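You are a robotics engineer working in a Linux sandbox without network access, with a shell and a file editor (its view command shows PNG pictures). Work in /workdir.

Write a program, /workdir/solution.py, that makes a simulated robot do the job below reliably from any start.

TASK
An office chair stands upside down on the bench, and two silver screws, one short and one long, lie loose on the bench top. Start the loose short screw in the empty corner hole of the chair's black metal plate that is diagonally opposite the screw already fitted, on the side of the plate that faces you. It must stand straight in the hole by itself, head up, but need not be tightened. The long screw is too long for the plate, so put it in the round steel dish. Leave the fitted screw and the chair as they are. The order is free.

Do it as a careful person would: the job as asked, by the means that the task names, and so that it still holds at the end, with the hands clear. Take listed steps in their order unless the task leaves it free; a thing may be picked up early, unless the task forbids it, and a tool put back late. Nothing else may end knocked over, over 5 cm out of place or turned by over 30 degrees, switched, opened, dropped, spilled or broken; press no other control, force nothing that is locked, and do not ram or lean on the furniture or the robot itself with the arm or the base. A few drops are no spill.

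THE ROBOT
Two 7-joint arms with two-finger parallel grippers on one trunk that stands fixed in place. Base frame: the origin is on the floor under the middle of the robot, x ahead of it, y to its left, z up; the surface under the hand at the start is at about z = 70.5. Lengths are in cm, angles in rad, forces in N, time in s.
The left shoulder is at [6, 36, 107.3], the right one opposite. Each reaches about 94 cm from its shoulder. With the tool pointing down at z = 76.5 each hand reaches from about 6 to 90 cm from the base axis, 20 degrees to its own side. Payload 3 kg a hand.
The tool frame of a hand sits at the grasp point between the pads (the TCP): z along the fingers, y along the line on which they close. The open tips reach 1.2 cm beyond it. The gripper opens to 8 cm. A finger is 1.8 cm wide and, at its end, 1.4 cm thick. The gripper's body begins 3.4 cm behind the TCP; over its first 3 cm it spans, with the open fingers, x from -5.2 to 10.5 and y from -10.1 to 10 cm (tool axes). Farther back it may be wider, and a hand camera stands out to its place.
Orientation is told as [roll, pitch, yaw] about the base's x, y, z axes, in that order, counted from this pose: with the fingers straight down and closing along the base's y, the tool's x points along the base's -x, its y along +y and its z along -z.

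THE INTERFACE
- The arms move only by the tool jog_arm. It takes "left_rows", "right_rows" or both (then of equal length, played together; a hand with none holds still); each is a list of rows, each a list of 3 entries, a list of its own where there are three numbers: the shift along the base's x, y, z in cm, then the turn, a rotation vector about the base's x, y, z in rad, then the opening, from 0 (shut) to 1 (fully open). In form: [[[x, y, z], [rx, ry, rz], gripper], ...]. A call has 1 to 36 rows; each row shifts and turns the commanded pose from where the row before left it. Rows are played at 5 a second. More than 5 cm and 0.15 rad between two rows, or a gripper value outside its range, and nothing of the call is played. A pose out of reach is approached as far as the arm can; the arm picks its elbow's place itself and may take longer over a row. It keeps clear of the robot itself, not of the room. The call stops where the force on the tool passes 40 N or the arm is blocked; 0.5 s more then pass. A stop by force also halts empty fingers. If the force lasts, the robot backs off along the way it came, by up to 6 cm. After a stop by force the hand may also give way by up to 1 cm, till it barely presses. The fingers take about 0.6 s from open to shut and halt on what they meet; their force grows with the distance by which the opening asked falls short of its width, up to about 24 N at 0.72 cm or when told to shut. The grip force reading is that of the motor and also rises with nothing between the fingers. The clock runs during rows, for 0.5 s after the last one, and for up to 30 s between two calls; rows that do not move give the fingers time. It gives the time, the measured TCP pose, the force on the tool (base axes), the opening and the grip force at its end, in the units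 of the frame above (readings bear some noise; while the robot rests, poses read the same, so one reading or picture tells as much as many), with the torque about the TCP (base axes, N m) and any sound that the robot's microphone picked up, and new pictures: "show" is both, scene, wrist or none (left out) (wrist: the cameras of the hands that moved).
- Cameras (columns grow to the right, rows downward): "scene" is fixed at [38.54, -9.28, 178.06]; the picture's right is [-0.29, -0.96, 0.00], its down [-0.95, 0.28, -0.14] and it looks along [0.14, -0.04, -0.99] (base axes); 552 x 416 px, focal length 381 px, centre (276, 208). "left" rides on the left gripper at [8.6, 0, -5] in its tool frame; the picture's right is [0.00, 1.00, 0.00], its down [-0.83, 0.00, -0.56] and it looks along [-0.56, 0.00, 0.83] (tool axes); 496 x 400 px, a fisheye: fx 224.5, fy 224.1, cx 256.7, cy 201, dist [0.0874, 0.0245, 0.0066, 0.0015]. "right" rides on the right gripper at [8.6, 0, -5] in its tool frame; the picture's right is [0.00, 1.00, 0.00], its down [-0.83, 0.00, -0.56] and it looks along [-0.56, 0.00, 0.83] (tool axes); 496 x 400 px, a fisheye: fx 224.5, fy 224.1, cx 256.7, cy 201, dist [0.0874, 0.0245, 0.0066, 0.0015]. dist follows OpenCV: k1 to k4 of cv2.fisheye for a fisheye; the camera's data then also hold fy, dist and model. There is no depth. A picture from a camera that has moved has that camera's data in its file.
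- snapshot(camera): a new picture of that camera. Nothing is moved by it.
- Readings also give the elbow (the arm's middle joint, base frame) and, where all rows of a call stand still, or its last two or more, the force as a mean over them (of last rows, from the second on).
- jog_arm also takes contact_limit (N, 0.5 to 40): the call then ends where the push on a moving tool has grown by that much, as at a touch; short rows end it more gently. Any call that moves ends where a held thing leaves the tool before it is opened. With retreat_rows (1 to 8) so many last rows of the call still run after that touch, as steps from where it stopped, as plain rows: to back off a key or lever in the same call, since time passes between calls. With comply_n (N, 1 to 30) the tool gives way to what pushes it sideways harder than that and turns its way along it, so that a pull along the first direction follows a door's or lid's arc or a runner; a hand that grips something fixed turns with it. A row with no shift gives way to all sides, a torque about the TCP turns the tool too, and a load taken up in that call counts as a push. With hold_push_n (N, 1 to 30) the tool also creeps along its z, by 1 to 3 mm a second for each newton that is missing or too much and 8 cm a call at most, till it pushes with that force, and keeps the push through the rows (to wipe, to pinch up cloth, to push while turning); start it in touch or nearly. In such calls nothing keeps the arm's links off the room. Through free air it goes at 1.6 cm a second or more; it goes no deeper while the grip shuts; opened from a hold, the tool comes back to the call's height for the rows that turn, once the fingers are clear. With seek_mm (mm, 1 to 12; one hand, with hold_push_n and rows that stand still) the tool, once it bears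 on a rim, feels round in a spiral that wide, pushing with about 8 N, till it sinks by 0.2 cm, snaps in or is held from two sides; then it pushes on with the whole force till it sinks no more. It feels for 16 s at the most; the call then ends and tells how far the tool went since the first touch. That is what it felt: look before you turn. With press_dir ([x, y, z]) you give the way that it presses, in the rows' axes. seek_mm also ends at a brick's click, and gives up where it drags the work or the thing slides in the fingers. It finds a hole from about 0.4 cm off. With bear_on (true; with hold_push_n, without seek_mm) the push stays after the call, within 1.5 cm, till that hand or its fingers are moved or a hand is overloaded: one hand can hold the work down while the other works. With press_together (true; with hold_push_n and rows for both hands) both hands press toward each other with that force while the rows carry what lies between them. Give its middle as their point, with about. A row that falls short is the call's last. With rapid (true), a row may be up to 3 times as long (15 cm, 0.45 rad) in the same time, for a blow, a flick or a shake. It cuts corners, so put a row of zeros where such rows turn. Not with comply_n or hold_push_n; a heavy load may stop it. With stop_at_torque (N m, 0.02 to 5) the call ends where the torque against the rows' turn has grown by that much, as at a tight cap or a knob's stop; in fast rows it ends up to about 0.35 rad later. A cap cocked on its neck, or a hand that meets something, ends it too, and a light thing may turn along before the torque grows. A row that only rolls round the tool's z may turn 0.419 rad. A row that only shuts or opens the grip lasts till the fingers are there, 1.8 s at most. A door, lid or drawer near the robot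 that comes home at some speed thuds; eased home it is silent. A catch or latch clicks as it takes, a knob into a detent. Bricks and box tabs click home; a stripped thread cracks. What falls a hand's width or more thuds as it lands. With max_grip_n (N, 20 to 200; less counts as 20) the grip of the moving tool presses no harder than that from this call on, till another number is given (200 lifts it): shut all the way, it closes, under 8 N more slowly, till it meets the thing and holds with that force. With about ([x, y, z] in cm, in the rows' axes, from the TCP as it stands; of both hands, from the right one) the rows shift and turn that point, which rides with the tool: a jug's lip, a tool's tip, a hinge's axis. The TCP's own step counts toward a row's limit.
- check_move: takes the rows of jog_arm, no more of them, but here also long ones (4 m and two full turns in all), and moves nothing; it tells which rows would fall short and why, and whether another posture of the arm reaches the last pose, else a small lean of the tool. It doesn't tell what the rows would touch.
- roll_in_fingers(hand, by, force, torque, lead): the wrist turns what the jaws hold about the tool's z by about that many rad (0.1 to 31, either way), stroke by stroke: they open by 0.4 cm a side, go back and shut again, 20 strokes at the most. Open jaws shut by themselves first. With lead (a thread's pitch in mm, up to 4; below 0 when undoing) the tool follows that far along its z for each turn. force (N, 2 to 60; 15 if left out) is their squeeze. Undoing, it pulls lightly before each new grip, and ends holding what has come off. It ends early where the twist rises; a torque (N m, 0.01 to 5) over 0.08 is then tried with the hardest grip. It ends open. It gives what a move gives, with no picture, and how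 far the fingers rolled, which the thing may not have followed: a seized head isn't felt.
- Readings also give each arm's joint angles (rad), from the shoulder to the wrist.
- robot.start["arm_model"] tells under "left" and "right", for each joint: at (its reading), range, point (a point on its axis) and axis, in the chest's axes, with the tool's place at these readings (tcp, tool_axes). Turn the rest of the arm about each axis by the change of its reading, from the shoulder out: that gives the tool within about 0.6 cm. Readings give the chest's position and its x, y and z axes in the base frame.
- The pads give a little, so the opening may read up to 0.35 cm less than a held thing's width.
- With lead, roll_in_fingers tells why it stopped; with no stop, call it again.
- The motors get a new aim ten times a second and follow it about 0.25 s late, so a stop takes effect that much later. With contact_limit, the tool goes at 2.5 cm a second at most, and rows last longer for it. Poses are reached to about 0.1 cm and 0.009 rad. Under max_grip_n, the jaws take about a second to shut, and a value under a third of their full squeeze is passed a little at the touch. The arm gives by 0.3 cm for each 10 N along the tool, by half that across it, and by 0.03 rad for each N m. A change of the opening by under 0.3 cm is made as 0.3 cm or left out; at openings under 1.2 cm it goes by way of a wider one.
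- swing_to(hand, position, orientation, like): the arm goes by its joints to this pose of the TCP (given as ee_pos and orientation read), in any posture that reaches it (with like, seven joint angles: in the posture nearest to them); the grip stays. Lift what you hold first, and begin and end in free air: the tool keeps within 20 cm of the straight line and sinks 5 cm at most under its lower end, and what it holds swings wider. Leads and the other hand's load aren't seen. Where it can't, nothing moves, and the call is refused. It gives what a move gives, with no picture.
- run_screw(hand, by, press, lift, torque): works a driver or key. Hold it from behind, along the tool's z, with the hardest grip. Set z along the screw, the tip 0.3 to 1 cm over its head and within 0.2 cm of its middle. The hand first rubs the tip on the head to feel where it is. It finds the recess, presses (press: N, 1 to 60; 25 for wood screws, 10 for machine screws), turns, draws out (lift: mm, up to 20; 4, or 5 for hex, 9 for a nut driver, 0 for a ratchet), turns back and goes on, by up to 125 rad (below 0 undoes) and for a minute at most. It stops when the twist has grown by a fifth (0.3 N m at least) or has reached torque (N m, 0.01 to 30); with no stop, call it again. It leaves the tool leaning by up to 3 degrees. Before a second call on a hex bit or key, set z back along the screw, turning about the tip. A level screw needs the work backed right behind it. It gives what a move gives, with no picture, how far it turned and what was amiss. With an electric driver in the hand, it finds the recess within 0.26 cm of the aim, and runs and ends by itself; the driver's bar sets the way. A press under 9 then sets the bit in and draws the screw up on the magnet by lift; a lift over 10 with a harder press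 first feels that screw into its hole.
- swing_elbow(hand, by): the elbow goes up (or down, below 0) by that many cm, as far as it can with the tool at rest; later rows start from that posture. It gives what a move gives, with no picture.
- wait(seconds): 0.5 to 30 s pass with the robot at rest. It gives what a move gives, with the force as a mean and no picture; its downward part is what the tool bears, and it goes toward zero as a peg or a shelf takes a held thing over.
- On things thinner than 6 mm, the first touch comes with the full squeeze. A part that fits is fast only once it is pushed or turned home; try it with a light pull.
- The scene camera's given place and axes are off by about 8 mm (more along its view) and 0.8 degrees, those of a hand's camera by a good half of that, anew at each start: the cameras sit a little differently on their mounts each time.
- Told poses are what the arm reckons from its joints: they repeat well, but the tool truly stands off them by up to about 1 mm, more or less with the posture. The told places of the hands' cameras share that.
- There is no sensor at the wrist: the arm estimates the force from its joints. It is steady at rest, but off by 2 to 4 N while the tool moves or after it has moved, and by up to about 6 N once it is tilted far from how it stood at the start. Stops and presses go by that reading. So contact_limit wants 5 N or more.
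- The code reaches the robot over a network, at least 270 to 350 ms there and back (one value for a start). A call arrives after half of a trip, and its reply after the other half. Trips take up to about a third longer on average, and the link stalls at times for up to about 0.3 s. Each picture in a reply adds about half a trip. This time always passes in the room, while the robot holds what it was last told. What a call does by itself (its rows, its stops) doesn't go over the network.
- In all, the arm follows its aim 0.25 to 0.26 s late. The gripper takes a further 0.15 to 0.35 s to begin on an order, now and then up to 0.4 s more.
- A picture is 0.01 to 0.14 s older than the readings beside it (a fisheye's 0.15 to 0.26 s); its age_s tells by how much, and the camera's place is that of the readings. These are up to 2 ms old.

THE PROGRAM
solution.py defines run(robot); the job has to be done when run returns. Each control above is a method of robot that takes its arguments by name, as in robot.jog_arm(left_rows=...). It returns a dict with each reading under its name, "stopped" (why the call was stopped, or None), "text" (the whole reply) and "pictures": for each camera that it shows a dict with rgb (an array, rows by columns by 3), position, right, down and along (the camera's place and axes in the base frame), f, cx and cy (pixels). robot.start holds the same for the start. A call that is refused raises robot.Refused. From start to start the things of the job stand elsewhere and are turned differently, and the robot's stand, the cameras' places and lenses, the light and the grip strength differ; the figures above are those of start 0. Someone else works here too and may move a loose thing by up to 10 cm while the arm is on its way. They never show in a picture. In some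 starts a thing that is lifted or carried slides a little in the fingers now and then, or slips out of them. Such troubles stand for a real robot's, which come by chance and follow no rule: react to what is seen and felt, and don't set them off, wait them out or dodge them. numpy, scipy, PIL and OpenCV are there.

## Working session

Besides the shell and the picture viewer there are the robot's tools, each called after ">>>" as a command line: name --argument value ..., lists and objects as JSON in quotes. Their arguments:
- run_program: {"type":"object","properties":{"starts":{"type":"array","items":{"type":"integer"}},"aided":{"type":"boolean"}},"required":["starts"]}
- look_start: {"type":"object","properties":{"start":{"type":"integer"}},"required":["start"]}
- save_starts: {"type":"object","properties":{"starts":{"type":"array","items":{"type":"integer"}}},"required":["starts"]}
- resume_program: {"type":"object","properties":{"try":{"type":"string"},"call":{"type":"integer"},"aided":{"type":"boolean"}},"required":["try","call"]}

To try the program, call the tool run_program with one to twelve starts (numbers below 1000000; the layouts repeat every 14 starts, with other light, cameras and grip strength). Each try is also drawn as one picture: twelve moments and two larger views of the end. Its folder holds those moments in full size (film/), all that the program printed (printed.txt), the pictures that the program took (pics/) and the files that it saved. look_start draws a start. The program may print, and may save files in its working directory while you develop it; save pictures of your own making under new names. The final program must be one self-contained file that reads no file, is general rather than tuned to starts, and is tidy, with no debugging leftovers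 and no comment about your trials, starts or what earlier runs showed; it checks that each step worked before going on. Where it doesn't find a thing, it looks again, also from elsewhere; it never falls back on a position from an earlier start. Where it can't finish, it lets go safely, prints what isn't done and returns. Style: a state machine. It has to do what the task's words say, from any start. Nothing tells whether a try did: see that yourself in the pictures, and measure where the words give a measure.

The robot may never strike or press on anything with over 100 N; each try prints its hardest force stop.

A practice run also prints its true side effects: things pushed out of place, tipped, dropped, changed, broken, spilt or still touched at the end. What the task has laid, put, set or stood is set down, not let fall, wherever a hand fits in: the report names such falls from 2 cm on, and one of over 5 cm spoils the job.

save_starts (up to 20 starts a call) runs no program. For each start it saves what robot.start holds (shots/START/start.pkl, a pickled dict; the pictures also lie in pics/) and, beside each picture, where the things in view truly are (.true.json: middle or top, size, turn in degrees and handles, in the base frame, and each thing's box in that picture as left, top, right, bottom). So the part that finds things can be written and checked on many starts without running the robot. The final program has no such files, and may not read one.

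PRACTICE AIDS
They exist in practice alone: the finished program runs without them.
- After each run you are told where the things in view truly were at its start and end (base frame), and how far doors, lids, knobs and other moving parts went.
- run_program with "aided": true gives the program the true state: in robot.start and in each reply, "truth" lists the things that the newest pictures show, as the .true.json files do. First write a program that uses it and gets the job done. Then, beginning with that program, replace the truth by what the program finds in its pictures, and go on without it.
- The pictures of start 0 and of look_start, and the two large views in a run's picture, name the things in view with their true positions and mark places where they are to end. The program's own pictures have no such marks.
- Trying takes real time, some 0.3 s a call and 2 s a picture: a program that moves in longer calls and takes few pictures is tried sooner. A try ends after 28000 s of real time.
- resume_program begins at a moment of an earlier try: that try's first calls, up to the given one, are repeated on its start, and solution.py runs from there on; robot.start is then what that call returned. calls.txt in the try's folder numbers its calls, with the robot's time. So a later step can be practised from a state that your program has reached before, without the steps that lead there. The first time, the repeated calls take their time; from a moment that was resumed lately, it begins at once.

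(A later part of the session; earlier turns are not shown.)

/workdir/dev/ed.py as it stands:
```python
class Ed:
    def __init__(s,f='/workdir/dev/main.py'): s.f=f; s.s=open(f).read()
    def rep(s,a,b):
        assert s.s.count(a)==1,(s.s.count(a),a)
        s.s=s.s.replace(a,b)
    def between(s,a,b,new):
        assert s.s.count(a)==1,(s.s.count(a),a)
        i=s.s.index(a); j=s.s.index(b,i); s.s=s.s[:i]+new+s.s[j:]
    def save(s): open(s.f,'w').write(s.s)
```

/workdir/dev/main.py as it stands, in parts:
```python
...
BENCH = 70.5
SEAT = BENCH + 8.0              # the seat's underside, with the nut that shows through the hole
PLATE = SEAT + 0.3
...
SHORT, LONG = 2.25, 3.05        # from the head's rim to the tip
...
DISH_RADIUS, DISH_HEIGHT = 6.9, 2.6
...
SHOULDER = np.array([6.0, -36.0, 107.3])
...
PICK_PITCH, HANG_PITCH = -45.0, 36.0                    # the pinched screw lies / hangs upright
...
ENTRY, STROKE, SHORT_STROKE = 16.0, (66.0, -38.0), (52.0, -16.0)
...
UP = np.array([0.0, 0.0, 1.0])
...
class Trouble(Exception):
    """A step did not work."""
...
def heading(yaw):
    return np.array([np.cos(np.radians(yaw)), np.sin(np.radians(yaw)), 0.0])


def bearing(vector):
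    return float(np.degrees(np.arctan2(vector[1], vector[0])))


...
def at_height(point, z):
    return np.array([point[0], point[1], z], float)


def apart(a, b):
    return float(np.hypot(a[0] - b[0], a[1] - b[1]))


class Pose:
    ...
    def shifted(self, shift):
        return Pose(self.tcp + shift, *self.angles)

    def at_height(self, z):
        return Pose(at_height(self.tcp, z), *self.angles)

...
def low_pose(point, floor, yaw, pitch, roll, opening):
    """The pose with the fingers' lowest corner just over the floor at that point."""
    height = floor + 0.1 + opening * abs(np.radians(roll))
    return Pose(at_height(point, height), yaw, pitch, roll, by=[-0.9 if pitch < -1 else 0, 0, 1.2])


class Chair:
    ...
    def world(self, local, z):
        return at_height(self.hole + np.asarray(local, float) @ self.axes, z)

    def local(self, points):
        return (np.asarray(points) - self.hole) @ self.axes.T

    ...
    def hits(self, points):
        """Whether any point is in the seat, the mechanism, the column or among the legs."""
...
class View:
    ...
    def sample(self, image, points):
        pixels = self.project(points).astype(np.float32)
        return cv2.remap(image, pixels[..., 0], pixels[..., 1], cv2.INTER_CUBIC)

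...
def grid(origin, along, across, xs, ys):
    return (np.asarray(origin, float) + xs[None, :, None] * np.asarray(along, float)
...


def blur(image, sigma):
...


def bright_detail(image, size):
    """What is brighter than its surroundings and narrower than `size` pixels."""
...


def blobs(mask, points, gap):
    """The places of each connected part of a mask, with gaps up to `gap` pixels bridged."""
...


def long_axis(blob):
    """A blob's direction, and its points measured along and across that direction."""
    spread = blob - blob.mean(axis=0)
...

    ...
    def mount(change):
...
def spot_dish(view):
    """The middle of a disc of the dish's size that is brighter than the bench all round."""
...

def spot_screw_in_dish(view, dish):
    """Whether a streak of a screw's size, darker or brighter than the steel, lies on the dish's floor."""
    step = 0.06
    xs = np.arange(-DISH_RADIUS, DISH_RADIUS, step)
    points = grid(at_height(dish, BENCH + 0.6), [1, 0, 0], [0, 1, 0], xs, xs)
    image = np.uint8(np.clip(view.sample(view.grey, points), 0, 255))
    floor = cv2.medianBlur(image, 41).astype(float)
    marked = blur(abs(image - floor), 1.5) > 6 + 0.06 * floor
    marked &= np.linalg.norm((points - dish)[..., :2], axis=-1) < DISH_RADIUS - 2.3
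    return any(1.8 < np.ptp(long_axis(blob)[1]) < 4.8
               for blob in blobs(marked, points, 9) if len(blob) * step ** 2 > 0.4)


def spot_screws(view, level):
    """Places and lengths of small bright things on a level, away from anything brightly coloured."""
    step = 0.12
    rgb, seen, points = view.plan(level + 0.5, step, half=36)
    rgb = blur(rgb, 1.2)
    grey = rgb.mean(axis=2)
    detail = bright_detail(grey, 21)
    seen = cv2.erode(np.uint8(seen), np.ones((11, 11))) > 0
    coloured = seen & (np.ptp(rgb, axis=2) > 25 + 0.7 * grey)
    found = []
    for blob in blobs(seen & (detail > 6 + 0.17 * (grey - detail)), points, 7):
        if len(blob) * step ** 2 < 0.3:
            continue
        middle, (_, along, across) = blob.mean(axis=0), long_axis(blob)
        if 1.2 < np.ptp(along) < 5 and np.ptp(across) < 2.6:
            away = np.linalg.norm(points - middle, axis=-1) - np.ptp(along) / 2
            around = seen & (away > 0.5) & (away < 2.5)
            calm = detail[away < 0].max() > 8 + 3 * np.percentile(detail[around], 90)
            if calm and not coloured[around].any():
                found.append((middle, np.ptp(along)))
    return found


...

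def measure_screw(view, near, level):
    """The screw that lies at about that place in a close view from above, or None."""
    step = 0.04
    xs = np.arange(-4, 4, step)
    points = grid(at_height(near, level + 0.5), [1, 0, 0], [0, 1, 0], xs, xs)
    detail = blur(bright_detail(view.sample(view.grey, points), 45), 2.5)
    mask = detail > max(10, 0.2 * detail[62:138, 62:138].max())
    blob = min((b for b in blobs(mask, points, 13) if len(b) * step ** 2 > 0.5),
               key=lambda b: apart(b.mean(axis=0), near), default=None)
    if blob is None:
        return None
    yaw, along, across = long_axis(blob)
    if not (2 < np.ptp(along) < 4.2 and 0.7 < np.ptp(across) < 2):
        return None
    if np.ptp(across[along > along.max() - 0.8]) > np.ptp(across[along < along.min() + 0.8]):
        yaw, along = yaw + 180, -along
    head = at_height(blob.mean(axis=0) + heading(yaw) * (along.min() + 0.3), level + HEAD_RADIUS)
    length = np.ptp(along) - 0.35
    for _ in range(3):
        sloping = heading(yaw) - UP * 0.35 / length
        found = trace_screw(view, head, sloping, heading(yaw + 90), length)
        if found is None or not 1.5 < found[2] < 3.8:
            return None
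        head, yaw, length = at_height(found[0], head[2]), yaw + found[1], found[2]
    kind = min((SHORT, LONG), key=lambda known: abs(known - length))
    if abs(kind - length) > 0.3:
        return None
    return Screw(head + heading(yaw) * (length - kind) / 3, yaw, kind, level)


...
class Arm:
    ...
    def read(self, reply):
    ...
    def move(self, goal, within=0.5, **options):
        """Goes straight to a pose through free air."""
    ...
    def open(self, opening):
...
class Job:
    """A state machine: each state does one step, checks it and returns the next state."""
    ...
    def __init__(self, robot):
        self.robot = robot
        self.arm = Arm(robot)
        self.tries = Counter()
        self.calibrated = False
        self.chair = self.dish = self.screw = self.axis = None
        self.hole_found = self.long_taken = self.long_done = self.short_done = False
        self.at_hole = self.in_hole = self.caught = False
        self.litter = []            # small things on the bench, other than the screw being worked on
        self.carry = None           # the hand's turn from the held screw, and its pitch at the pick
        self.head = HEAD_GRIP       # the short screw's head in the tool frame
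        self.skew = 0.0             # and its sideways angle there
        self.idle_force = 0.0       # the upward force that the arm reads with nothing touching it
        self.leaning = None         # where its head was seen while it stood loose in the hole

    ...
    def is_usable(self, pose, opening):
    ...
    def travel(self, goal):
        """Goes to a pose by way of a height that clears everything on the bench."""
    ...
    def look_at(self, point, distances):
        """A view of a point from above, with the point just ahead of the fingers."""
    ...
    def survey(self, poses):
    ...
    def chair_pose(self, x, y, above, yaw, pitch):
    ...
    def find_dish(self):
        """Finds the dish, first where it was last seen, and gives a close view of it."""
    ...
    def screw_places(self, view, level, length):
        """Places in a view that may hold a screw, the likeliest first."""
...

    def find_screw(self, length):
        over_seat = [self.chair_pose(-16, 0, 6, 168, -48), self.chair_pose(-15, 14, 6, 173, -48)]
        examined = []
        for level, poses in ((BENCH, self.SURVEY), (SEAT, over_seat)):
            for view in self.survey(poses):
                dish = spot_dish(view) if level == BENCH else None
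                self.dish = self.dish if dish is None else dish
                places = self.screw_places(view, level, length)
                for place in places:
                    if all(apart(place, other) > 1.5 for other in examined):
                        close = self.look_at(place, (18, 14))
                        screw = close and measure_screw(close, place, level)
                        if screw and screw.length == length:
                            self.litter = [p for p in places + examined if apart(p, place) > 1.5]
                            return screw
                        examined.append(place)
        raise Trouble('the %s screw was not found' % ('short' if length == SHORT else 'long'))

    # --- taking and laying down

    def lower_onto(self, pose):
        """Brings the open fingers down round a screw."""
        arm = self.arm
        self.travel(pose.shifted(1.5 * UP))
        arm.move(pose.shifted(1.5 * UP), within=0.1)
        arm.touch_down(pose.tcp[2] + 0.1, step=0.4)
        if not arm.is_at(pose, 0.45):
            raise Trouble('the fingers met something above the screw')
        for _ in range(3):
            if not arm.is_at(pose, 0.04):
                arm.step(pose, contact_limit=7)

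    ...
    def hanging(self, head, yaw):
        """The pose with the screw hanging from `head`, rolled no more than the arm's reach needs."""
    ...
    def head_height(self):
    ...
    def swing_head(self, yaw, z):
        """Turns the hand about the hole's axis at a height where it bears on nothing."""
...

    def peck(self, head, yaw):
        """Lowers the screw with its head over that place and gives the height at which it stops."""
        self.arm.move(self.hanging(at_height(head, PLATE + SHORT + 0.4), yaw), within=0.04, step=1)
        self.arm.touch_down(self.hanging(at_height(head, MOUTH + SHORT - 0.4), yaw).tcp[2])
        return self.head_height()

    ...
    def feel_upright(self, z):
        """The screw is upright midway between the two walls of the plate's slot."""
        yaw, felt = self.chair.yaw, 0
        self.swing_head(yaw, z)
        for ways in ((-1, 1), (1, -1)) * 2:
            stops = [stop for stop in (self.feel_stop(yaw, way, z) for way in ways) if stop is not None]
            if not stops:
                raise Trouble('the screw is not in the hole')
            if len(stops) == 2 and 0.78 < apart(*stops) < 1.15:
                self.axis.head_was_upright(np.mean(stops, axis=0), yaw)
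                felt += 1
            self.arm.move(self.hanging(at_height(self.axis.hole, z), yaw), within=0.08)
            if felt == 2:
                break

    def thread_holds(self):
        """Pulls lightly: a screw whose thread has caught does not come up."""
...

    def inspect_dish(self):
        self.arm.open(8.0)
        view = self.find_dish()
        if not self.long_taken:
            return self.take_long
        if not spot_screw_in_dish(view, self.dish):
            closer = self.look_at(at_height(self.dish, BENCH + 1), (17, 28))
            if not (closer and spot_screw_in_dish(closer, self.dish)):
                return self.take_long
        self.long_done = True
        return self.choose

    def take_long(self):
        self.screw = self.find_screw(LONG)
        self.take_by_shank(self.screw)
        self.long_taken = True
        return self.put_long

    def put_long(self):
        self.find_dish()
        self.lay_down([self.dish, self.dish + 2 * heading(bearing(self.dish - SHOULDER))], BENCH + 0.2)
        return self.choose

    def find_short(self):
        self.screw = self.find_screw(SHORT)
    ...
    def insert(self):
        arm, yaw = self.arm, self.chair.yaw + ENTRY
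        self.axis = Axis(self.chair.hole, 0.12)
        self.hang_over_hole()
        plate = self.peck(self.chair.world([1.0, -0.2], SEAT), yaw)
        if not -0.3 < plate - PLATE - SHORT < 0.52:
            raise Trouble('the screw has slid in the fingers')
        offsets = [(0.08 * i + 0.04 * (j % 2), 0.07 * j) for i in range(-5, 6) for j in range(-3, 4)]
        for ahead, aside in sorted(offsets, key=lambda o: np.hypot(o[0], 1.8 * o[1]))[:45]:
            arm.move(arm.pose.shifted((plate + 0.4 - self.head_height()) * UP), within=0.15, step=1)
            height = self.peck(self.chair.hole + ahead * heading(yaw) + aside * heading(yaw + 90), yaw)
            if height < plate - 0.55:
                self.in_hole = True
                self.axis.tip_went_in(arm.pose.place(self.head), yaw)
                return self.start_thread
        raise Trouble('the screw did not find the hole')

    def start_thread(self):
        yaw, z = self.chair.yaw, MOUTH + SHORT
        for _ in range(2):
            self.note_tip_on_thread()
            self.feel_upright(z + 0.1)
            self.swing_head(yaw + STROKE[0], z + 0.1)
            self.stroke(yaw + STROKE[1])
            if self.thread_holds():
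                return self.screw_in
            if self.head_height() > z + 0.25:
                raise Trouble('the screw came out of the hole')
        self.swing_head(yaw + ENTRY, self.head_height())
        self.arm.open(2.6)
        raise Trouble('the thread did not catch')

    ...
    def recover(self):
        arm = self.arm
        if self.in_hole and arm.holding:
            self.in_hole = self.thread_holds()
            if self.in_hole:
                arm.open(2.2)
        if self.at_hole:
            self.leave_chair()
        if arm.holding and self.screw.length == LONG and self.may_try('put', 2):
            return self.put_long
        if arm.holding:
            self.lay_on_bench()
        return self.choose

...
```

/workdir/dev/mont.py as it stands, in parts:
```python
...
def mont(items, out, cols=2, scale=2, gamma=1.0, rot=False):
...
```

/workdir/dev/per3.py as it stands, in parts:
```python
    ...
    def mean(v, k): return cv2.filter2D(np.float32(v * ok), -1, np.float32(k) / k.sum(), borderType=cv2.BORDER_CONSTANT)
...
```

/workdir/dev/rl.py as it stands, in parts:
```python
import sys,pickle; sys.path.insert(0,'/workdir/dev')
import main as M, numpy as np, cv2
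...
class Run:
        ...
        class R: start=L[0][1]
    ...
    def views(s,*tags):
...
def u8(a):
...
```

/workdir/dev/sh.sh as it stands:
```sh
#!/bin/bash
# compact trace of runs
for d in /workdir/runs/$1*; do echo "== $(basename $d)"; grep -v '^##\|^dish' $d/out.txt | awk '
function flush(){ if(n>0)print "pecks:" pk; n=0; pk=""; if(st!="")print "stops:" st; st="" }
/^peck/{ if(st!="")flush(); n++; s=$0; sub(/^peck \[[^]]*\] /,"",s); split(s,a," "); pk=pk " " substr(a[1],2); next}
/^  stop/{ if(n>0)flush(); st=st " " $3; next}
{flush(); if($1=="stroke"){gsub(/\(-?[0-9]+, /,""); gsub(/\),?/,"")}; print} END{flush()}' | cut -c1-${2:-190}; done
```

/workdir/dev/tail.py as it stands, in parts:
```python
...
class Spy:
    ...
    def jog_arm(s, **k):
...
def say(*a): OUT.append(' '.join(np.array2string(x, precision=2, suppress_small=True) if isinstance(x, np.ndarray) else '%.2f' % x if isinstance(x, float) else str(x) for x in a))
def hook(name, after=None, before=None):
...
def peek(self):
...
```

View /tmp/m.png

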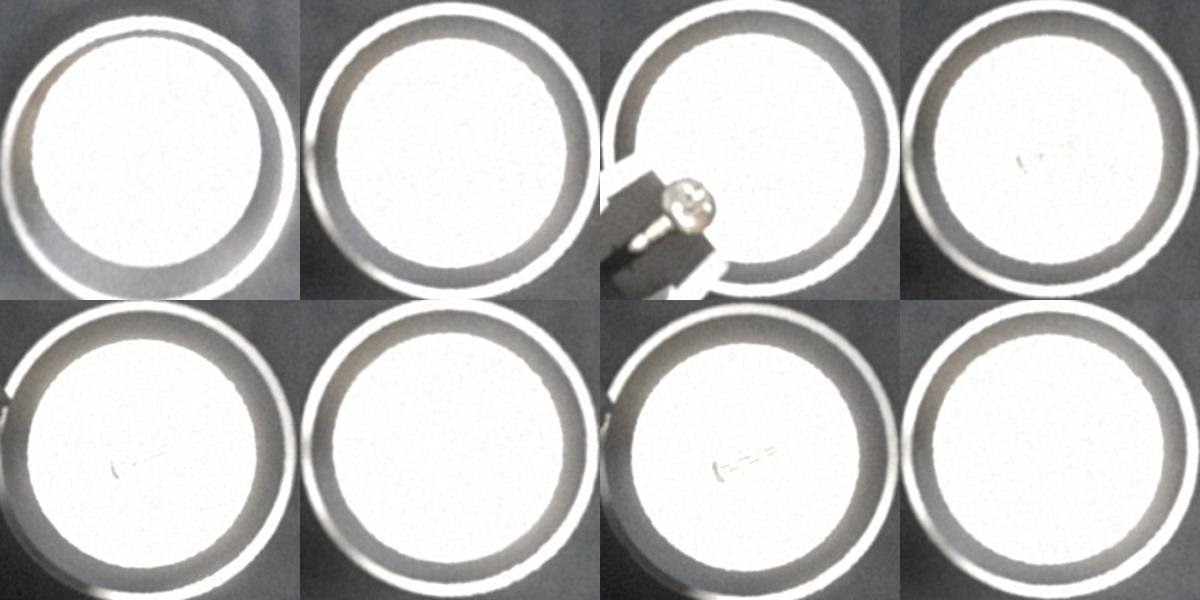

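```bash
cd /workdir; grep -h '^stroke z' runs/04[48]*/out.txt | awk '{printf "%s ", $5}'; echo; cat > /tmp/e.py <<'E'
import sys; sys.path.insert(0,'/workdir/dev')
from ed import Ed
e=Ed()
# --- dish under glare
e.between("def spot_screw_in_dish(view, dish):","def spot_screws(view, level):",'''def spot_screw_in_dish(view, dish):
    """Whether a streak of a screw's size lies on the dish's floor; None where glare may hide it."""
    step = 0.06
    xs = np.arange(-DISH_RADIUS, DISH_RADIUS, step)
    points = grid(at_height(dish, BENCH + 0.6), [1, 0, 0], [0, 1, 0], xs, xs)
    inside = np.linalg.norm((points - dish)[..., :2], axis=-1) < DISH_RADIUS - 2.3
    image = np.uint8(np.clip(view.sample(view.grey, points), 0, 255))
    floor = cv2.medianBlur(image, 41).astype(float)
    marked = inside & (blur(abs(image - floor), 1.5) > 6 + 0.06 * floor)
    streaks = [blob for blob in blobs(marked, points, 9) if len(blob) * step ** 2 > 0.4]
    if any(1.8 < np.ptp(long_axis(blob)[1]) < 4.8 for blob in streaks):
        return True
    return None if np.median(floor[inside]) > 235 else False


''')
e.between("    def inspect_dish(self):","    def take_long(self):",'''    def inspect_dish(self):
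        self.arm.open(8.0)
        view = self.find_dish()
        if not self.long_taken:
            return self.take_long
        seen = spot_screw_in_dish(view, self.dish)
        for distances in ((17, 28), (14,)):
            closer = None if seen else self.look_at(at_height(self.dish, BENCH + 1), distances)
            if closer:
                seen = spot_screw_in_dish(closer, self.dish)
        self.long_done = self.long_laid if seen is None else seen
        return self.choose if self.long_done else self.take_long

''')
e.rep("""        self.long_taken = True
        return self.put_long
""","""        self.long_taken, self.long_laid = True, False
        return self.put_long
""")
e.rep("""BENCH + 0.2)
        return self.choose
""","""BENCH + 0.2)
        self.long_laid = True
        return self.choose
""")
e.rep("""        self.hole_found = self.long_taken = self.long_done = self.short_done = False
        self.at_hole = self.in_hole = self.caught = False
""","""        self.long_taken = self.long_laid = self.long_done = False
        self.hole_found = self.at_hole = self.in_hole = self.caught = self.short_done = False
""")
# --- a screw that is in the hole stays there
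e.rep("""        if self.in_hole and arm.holding:
            self.in_hole = self.thread_holds()
            if self.in_hole:
                arm.open(2.2)
""","""        if self.in_hole and arm.holding:
            arm.open(2.6)
""")
e.rep("""            if not stops:
                raise""","""            if not stops:
                self.in_hole = False
                raise""")
e.rep("""            if self.head_height() > z + 0.25:
                raise""","""            if self.head_height() > z + 0.25:
                self.in_hole = False
                raise""")
e.rep("""        self.swing_head(yaw + ENTRY, self.head_height())
        self.arm.open(2.6)
        raise""","""        self.swing_head(yaw + ENTRY, self.head_height())
        raise""")
# --- probing height
e.rep('''    def peck(self, head, yaw):
        """Lowers the screw with its head over that place and gives the height at which it stops."""
        self.arm.move(self.hanging(at_height(head, PLATE + SHORT + 0.4), yaw), within=0.04, step=1)
''','''    def peck(self, head, yaw):
        """Lowers the screw's head from that place and gives the height at which it stops."""
        self.arm.move(self.hanging(head, yaw), within=0.04, step=1)
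''')
e.rep("self.peck(self.chair.world([1.0, -0.2], SEAT), yaw)","self.peck(self.chair.world([1.0, -0.2], PLATE + SHORT + 0.6), yaw)")
e.rep("""        offsets = [(0.08""","""        above = at_height(self.chair.hole, plate + 0.4)
        offsets = [(0.08""")
e.rep("""(plate + 0.4 - self.head_height()) * UP""","""(above[2] - self.head_height()) * UP""")
e.rep("self.peck(self.chair.hole + ahead * heading(yaw)","self.peck(above + ahead * heading(yaw)")
# --- standing screws
e.between("def measure_screw(view, near, level):","    yaw, along, across = long_axis(blob)\n    if not (2 <",'''def bright_blob(view, near, level):
    """The places that the small bright thing nearest to a point covers in a close view, or None."""
    step = 0.04
    xs = np.arange(-4, 4, step)
    points = grid(at_height(near, level + 0.5), [1, 0, 0], [0, 1, 0], xs, xs)
    detail = blur(bright_detail(view.sample(view.grey, points), 45), 2.5)
    mask = detail > max(10, 0.2 * detail[62:138, 62:138].max())
    return min((b for b in blobs(mask, points, 13) if len(b) * step ** 2 > 0.5),
               key=lambda b: apart(b.mean(axis=0), near), default=None)


def spot_standing_screw(view, near, level):
    """The place of a screw that stands on its head, and so shows from above as a disc, or None."""
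    blob = bright_blob(view, near, level)
    if blob is None:
        return None
    _, along, across = long_axis(blob)
    middle = blob.mean(axis=0)
    disc = 1.1 < np.ptp(across) < 1.8 and np.ptp(along) < 2.2
    return middle if disc and apart(middle, near) < 1.5 else None


def measure_screw(view, near, level):
    """The screw that lies at about that place in a close view from above, or None."""
    blob = bright_blob(view, near, level)
    if blob is None:
        return None
''')
e.between("    def find_screw(self, length):","    # --- taking and laying down",'''    def examine(self, place, level):
        """The screw that lies at a place, or None. One that stands on its head is laid over first."""
        view = self.look_at(place, (18, 14))
        standing = view and spot_standing_screw(view, place, level)
        if standing is not None and (level == BENCH or self.chair.local(standing)[0] < -1.5):
            place = self.tip_over(standing, level)
            view = self.look_at(place, (18, 14))
        return view and measure_screw(view, place, level)

    def find_screw(self, length):
        over_seat = [self.chair_pose(-16, 0, 6, 168, -48), self.chair_pose(-15, 14, 6, 173, -48)]
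        examined = []
        for level, poses in ((BENCH, self.SURVEY), (SEAT, over_seat)):
            for view in self.survey(poses):
                dish = spot_dish(view) if level == BENCH else None
                self.dish = self.dish if dish is None else dish
                places = self.screw_places(view, level, length)
                for place in places:
                    if all(apart(place, other) > 1.5 for other in examined):
                        screw = self.examine(place, level)
                        if screw and screw.length == length:
                            self.litter = [p for p in places + examined if apart(p, place) > 1.5]
                            return screw
                        examined.append(place)
        raise Trouble('the %s screw was not found' % ('short' if length == SHORT else 'long'))

''')
e.rep('''    def lower_onto(self, pose):''','''    def tip_over(self, place, level):
        """Nudges a standing screw with the ends of the shut fingers; gives where it should then lie."""
        arm, self.litter = self.arm, []
        for yaw in bearing(place - SHOULDER) + np.array([145, 110, 70, 30, -10]):
            ahead = -heading(yaw)
            pose = low_pose(place - 2.6 * ahead, level + 0.7, yaw, PICK_PITCH, 0, 0)
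            if self.is_usable(pose, 0) and self.is_usable(pose.shifted(2.6 * ahead), 0):
                arm.open(0.0)
                self.travel(pose.shifted(3 * UP))
                arm.move(pose, within=0.2, step=1)
                arm.step(pose.shifted(2.6 * ahead), step=0.2, contact_limit=8)
                arm.move(pose.shifted(3 * UP), step=1)
                arm.open(3.2)
                return place + 1.7 * ahead
        return place

    def lower_onto(self, pose):''')
e.save()
E
python /tmp/e.py && python /tmp/lint.py; cat > /tmp/d.py <<'E'
import sys,glob,os; sys.path.insert(0,'/workdir/dev')
from rl import *
from collections import Counter
C=Counter()
for f in sorted(glob.glob('/workdir/runs/04[3-8]*/log.pkl')):
    name=os.path.basename(os.path.dirname(f)); R=Run(name); hits=[]
    for v in R.views('find_screw','find_dish','inspect_dish'):
        if v.tag=='find_screw':
            aim=v.pose.place(R.arm.mount[0]+18*np.array([-0.62,0,0.785]))
            for level in (M.BENCH,M.SEAT):
                if abs(aim[2]-level-.5)<.4:
                    s=M.spot_standing_screw(v,aim,level); C[s is not None]+=1
                    if s is not None: hits.append((v.i,tuple(np.round(s,1).tolist())))
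        else:
            d=M.spot_dish(v)
            if d is not None and M.apart(d,v.position)<12: C['dish',M.spot_screw_in_dish(v,d)]+=1
    if hits: print(name,len(hits),hits[:5])
print(C)
E
python /tmp/d.py
```

```text
-1.36 0.34 -1.70 0.35 4.22 1.35 0.53 -1.70 -1.12 0.21 -0.71 -0.88 -0.88 -0.95 0.19 -0.10 -0.95 -2.27 -0.57 -0.35 -0.77 -1.13 5.12 -0.88 -1.26 0.09 -1.70 -1.17 0.48 1.35 0.48 
[(106, 350), (104, 902), (104, 884), (104, 740), (104, 586), (104, 585), (104, 415), (103, 1011), (103, 880), (103, 826), (103, 792), (103, 768)]
[]
048_start5306 10 [(505, (75.4, -2.6, 79.0)), (555, (75.4, -2.6, 79.0)), (605, (75.7, -8.6, 79.0)), (609, (75.4, -2.6, 79.0)), (665, (75.4, -2.6, 79.0))]
048_start5609 6 [(114, (70.7, -8.6, 79.0)), (164, (70.7, -8.6, 79.0)), (224, (70.7, -8.6, 79.0)), (276, (70.7, -8.6, 79.0)), (446, (70.7, -8.6, 79.0))]
Counter({False: 223, ('dish', None): 48, ('dish', True): 35, True: 16, ('dish', False): 9})
```

```bash
cd /workdir; cat > /tmp/d.py <<'E'
import sys,glob,os; sys.path.insert(0,'/workdir/dev')
from rl import *
ims=[]
for name,ids in (('048_start5306',(505,555,605,609)),('048_start5609',(114,164))):
    R=Run(name)
    for v in R.views('find_screw'):
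        if v.i in ids:
            aim=v.pose.place(R.arm.mount[0]+18*np.array([-0.62,0,0.785])); b=M.bright_blob(v,aim,M.SEAT); _,al,ac=M.long_axis(b)
            r=np.linalg.norm(b-b.mean(0),axis=1)
            print(v.i,len(b)*.0016,np.ptp(al),np.ptp(ac),'share within .75',(r<.75).mean(), 'within .55',(r<.55).sum()*.0016/(np.pi*.55**2))
            xs=np.arange(-3,3,.03); ims.append(u8(v.sample(v.rgb,M.grid(aim,[1,0,0],[0,1,0],xs,xs))))
mont(ims,'/tmp/m.png',cols=6,scale=1)
E
python /tmp/d.py
```

```text
505 1.7040000000000002 1.485214046942716 1.3980107034955302 share within .75 0.9906103286384976 within .55 0.9983881653262168
555 1.7024000000000001 1.4827825295164692 1.4277966124387755 share within .75 0.9924812030075187 within .55 1.0051226554801878
605 0.7312000000000001 1.3751148799740385 1.146578874701171 share within .75 0.986870897155361 within .55 0.6145222265498637
609 1.7088 1.4862346232607955 1.394125736970252 share within .75 0.9925093632958801 within .55 0.9950209202492312
114 0.9168000000000001 1.3840467159926173 1.2376267618731382 share within .75 0.987783595113438 within .55 0.7525792747062713
164 0.8736 1.3776921029575626 1.1981930245004453 share within .75 0.9963369963369964 within .55 0.7222740690134013
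```

View /tmp/m.png

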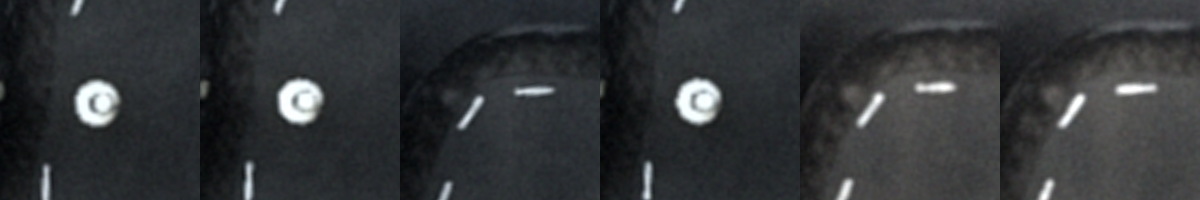

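```bash
cd /workdir; cat > /tmp/e.py <<'E'
import sys; sys.path.insert(0,'/workdir/dev')
from ed import Ed
e=Ed()
e.rep('''def bright_blob(view, near, level):
    """The places that the small bright thing nearest to a point covers in a close view, or None."""
    step = 0.04
''','''def bright_blob(view, near, level, step=0.04):
    """The places that the small bright thing nearest to a point covers in a close view, or None."""
''')
e.between('''    blob = bright_blob(view, near, level)
    if blob is None:
        return None
    _, along''','def measure_screw','''    step = 0.04
    blob = bright_blob(view, near, level, step)
    if blob is None or apart(blob.mean(axis=0), near) > 1.5:
        return None
    length, width = (np.ptp(spread) for spread in long_axis(blob)[1:])
    filled = len(blob) * step ** 2 > 0.65 * length * width
    return blob.mean(axis=0) if filled and length < 2.2 and 1.15 < width < 1.8 else None


''')
e.save()
E
python /tmp/e.py; cat > dev/tail_resume.py <<'E'

_run = run
def run(robot):
    class R:
        start = robot.jog_arm(right_rows=[[[0, 0, 0], [0, 0, 0], robot.start['right_width'] / 8 * 0.999]], show='wrist')
        def __getattr__(s, n): return getattr(robot, n)
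    init = Job.__init__
    def i2(s, r): init(s, r); PRESET(s)
    Job.__init__ = i2
    hook('tip_over', lambda s, r, a, k: say('tipped', a[0], r, peek(s)))
    _run(R())
def PRESET(s): s.long_done = True
E
cat dev/main.py dev/tail.py dev/tail_resume.py > solution.py; grep -n '^##' runs/048_start5306/out.txt | sed -n 20,28p; python - <<'E'
import sys; sys.path.insert(0,'/workdir/dev')
from rl import *
for name,ids in (('048_start5306',(501,503,505,555,605,609)),('048_start5609',(114,164))):
    R=Run(name)
    for v in R.views('find_screw'):
        if v.i in ids: print(v.i,M.spot_standing_screw(v,v.pose.place(R.arm.mount[0]+18*np.array([-0.62,0,0.785])),M.SEAT))
E
```

```text
77:## recover call 401 t 652.50
78:## inspect_hole call 404 t 658.70
80:## regrip call 412 t 675.60
83:## start_thread call 427 t 703.60
87:## recover call 449 t 736.70
90:## recover call 456 t 748.60
91:## find_short call 458 t 752.90
93:## recover call 517 t 856.20
94:## find_short call 517 t 856.20
501 None
503 None
505 [75.39 -2.59 79.  ]
555 [75.37 -2.61 79.  ]
605 None
609 [75.36 -2.59 79.  ]
114 None
164 None
```

>>> resume_program --try "048_start5306" --call 459 --aided true

```text
start 5306: the program ran to its end; ended at 1427 s after 412 calls; force stops 0; side effects: none; picture: runs/049_start5306/film.png
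truly, at the start (base frame, cm): short screw middle [53.9, 3.6, 71.0], turned -90.0 degrees; near right plate hole top [85.5, 1.1, 78.0], turned -90.0 degrees; long screw middle [53.5, 17.6, 71.0], turned -90.0 degrees; screw dish middle [36.5, -28.1, 71.8], turned 105.0 degrees; castor middle [63.0, 8.6, 116.7], turned -90.0 degrees; castor socket middle [85.7, -16.7, 113.5], turned to 0.0 degrees (shut 0.0, open 360.0); stubby screwdriver middle [57.7, -35.9, 72.1], turned 87.0 degrees; gas lift middle [92.9, 12.5, 106.1], slid to -0.0 (shut -10.0, open 0.0); five-star base middle [92.9, 12.5, 112.1], turned to -0.0 degrees (shut 0.0, open 360.0); tilt housing middle [93.1, 11.8, 84.0], turned to -0.0 degrees (shut 0.0, open 12.0)
truly, at the end (base frame, cm): short screw middle [85.4, 1.1, 79.2], turned 158.0 degrees; near right plate hole top [85.4, 1.1, 78.0], turned -90.0 degrees; long screw middle [36.4, -27.9, 71.4], turned -118.0 degrees; screw dish middle [36.5, -28.1, 71.8], turned 105.0 degrees; stubby screwdriver middle [57.7, -35.9, 72.1], turned 87.0 degrees
truly, parts that move: castor socket turns from 0 (shut) to 360 (open) degrees: 0 at the start, 0 to 0 on the way, -0 at the end; gas lift slides from -100 (shut) to 0 (open) mm: -0 at the start, -1.1 to -0 on the way, -1.1 at the end; five-star base turns from 0 (shut) to 360 (open) degrees: -0 at the start, -0 to -0 on the way, -0 at the end; tilt housing turns from 0 (shut) to 12 (open) degrees: -0 at the start, -0 to -0 on the way, -0 at the end; tension knob turns from 0 (shut) to 1440 (open) degrees: 360 at the start, 360 to 360 on the way, 360 at the end; height lever turns from 0 (shut) to 12 (open) degrees: -0 at the start, -0 to -0 on the way, -0 at the end; sticky roll turns from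 0 (shut) to 360 (open) degrees: 0 at the start, 0 to 0 on the way, 0 at the end
 [0 lines]
```

```bash
cd /workdir; bash dev/sh.sh 049; cat > /tmp/a.py <<'E'
import sys; sys.path.insert(0,'/workdir/dev')
from rl import *
R=Run('049_start5306')
for i,(t,r) in enumerate(R.L):
    R.arm.read(r)
    if t=='tip_over': print(i,R.arm.pose.tcp,R.arm.pose.angles,R.arm.force,r['stopped']); last=i
V=[v for v in R.views('find_screw') if last-12<v.i<last+6]
mont([u8(v.rgb) for v in V[-2:]],'/tmp/m.png',cols=2,scale=1,gamma=.8)
E
python /tmp/a.py
```

```text
== 049_start5306
hole [85.47  1.06 78.5 ] 11.91 [ 8.45 -0.07 -4.79]
tipped [75.37 -2.61 79.  ] [77.05 -2.88 79.  ] ([77.4, -2.5, 79.0], 63.0, 81)
screw [76.53 -2.65 79.15] 5.51 2.25 78.50
screw [53.86  5.6  71.15] 334.02 2.25 70.50
pinch [-0.46 -0.    0.82] -0.01 1.16 ([54.7, 5.1, 74.9], 35.0, 81) [53.8   5.54 75.08]
pecks: 8.96 8.13
stops: -0.55 0.45 0.54 -0.54
upright [-0.01  0.  ] 0.02 ([85.5, 1.1, 79.3], -148.0, 1)
stroke z 80.14 idle 0.46 
holds False [-1.1 -0.2  4.5] ([85.5, 1.0, 79.3], 173.0, 6)
stops: -0.61 0.47 0.54 -0.50
upright [-0.01  0.  ] 0.02 ([85.5, 1.1, 79.3], -148.0, 3)
stroke z 80.12 idle 0.98 
holds True [-2.4  2.9  6.1] ([85.5, 1.1, 79.3], 174.0, 1)
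holds True [5.9 1.5 8.2] ([85.4, 1.1, 79.2], 158.0, 2)
inspected True None ([85.4, 1.1, 79.2], 158.0, 0)
65 [71.18 -2.38 87.74] [175.74 -42.17   0.17] [-0.1 -0.3  0.9] None
66 [72.65 -2.08 83.72] [170.77 -44.92  -0.08] [-0.6  0.6  1.2] None
67 [72.52 -2.15 80.81] [170.77 -44.92  -0.08] [-0.6  0.6  1.1] None
68 [75.29 -2.67 80.84] [170.77 -44.92  -0.08] [-1.2  0.1  0.5] None
69 [72.5  -2.09 83.75] [170.95 -45.09   0.36] [-0.4  0.8  1.7] None
70 [72.5  -2.1  83.74] [170.83 -45.09   0.36] [-0.4  0.8  1.8] None
```

View /tmp/m.png

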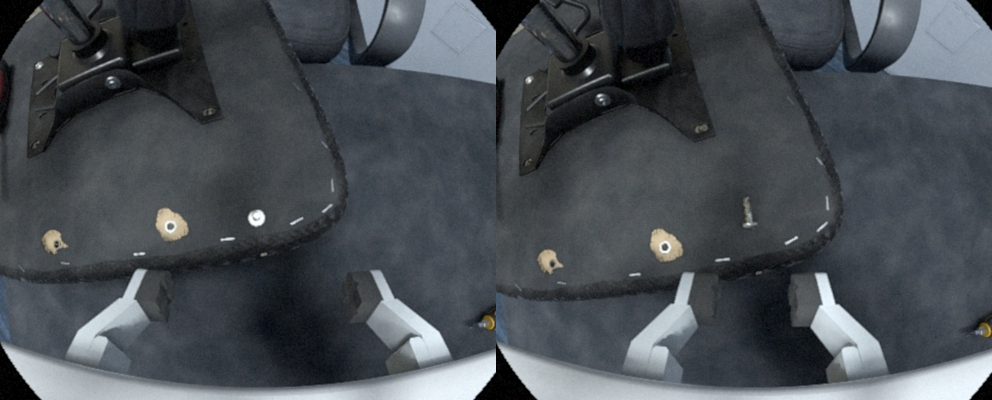

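```bash
cd /workdir; cp dev/main.py dev/main_050.py; cat dev/main.py dev/tail.py > solution.py; python /tmp/lint.py; rm -f runs/03*/log.pkl
```

```text
[(106, 350), (104, 901), (104, 883), (104, 739), (104, 585), (104, 584), (104, 415), (103, 1010), (103, 879), (103, 825), (103, 791), (103, 767)]
[]
```

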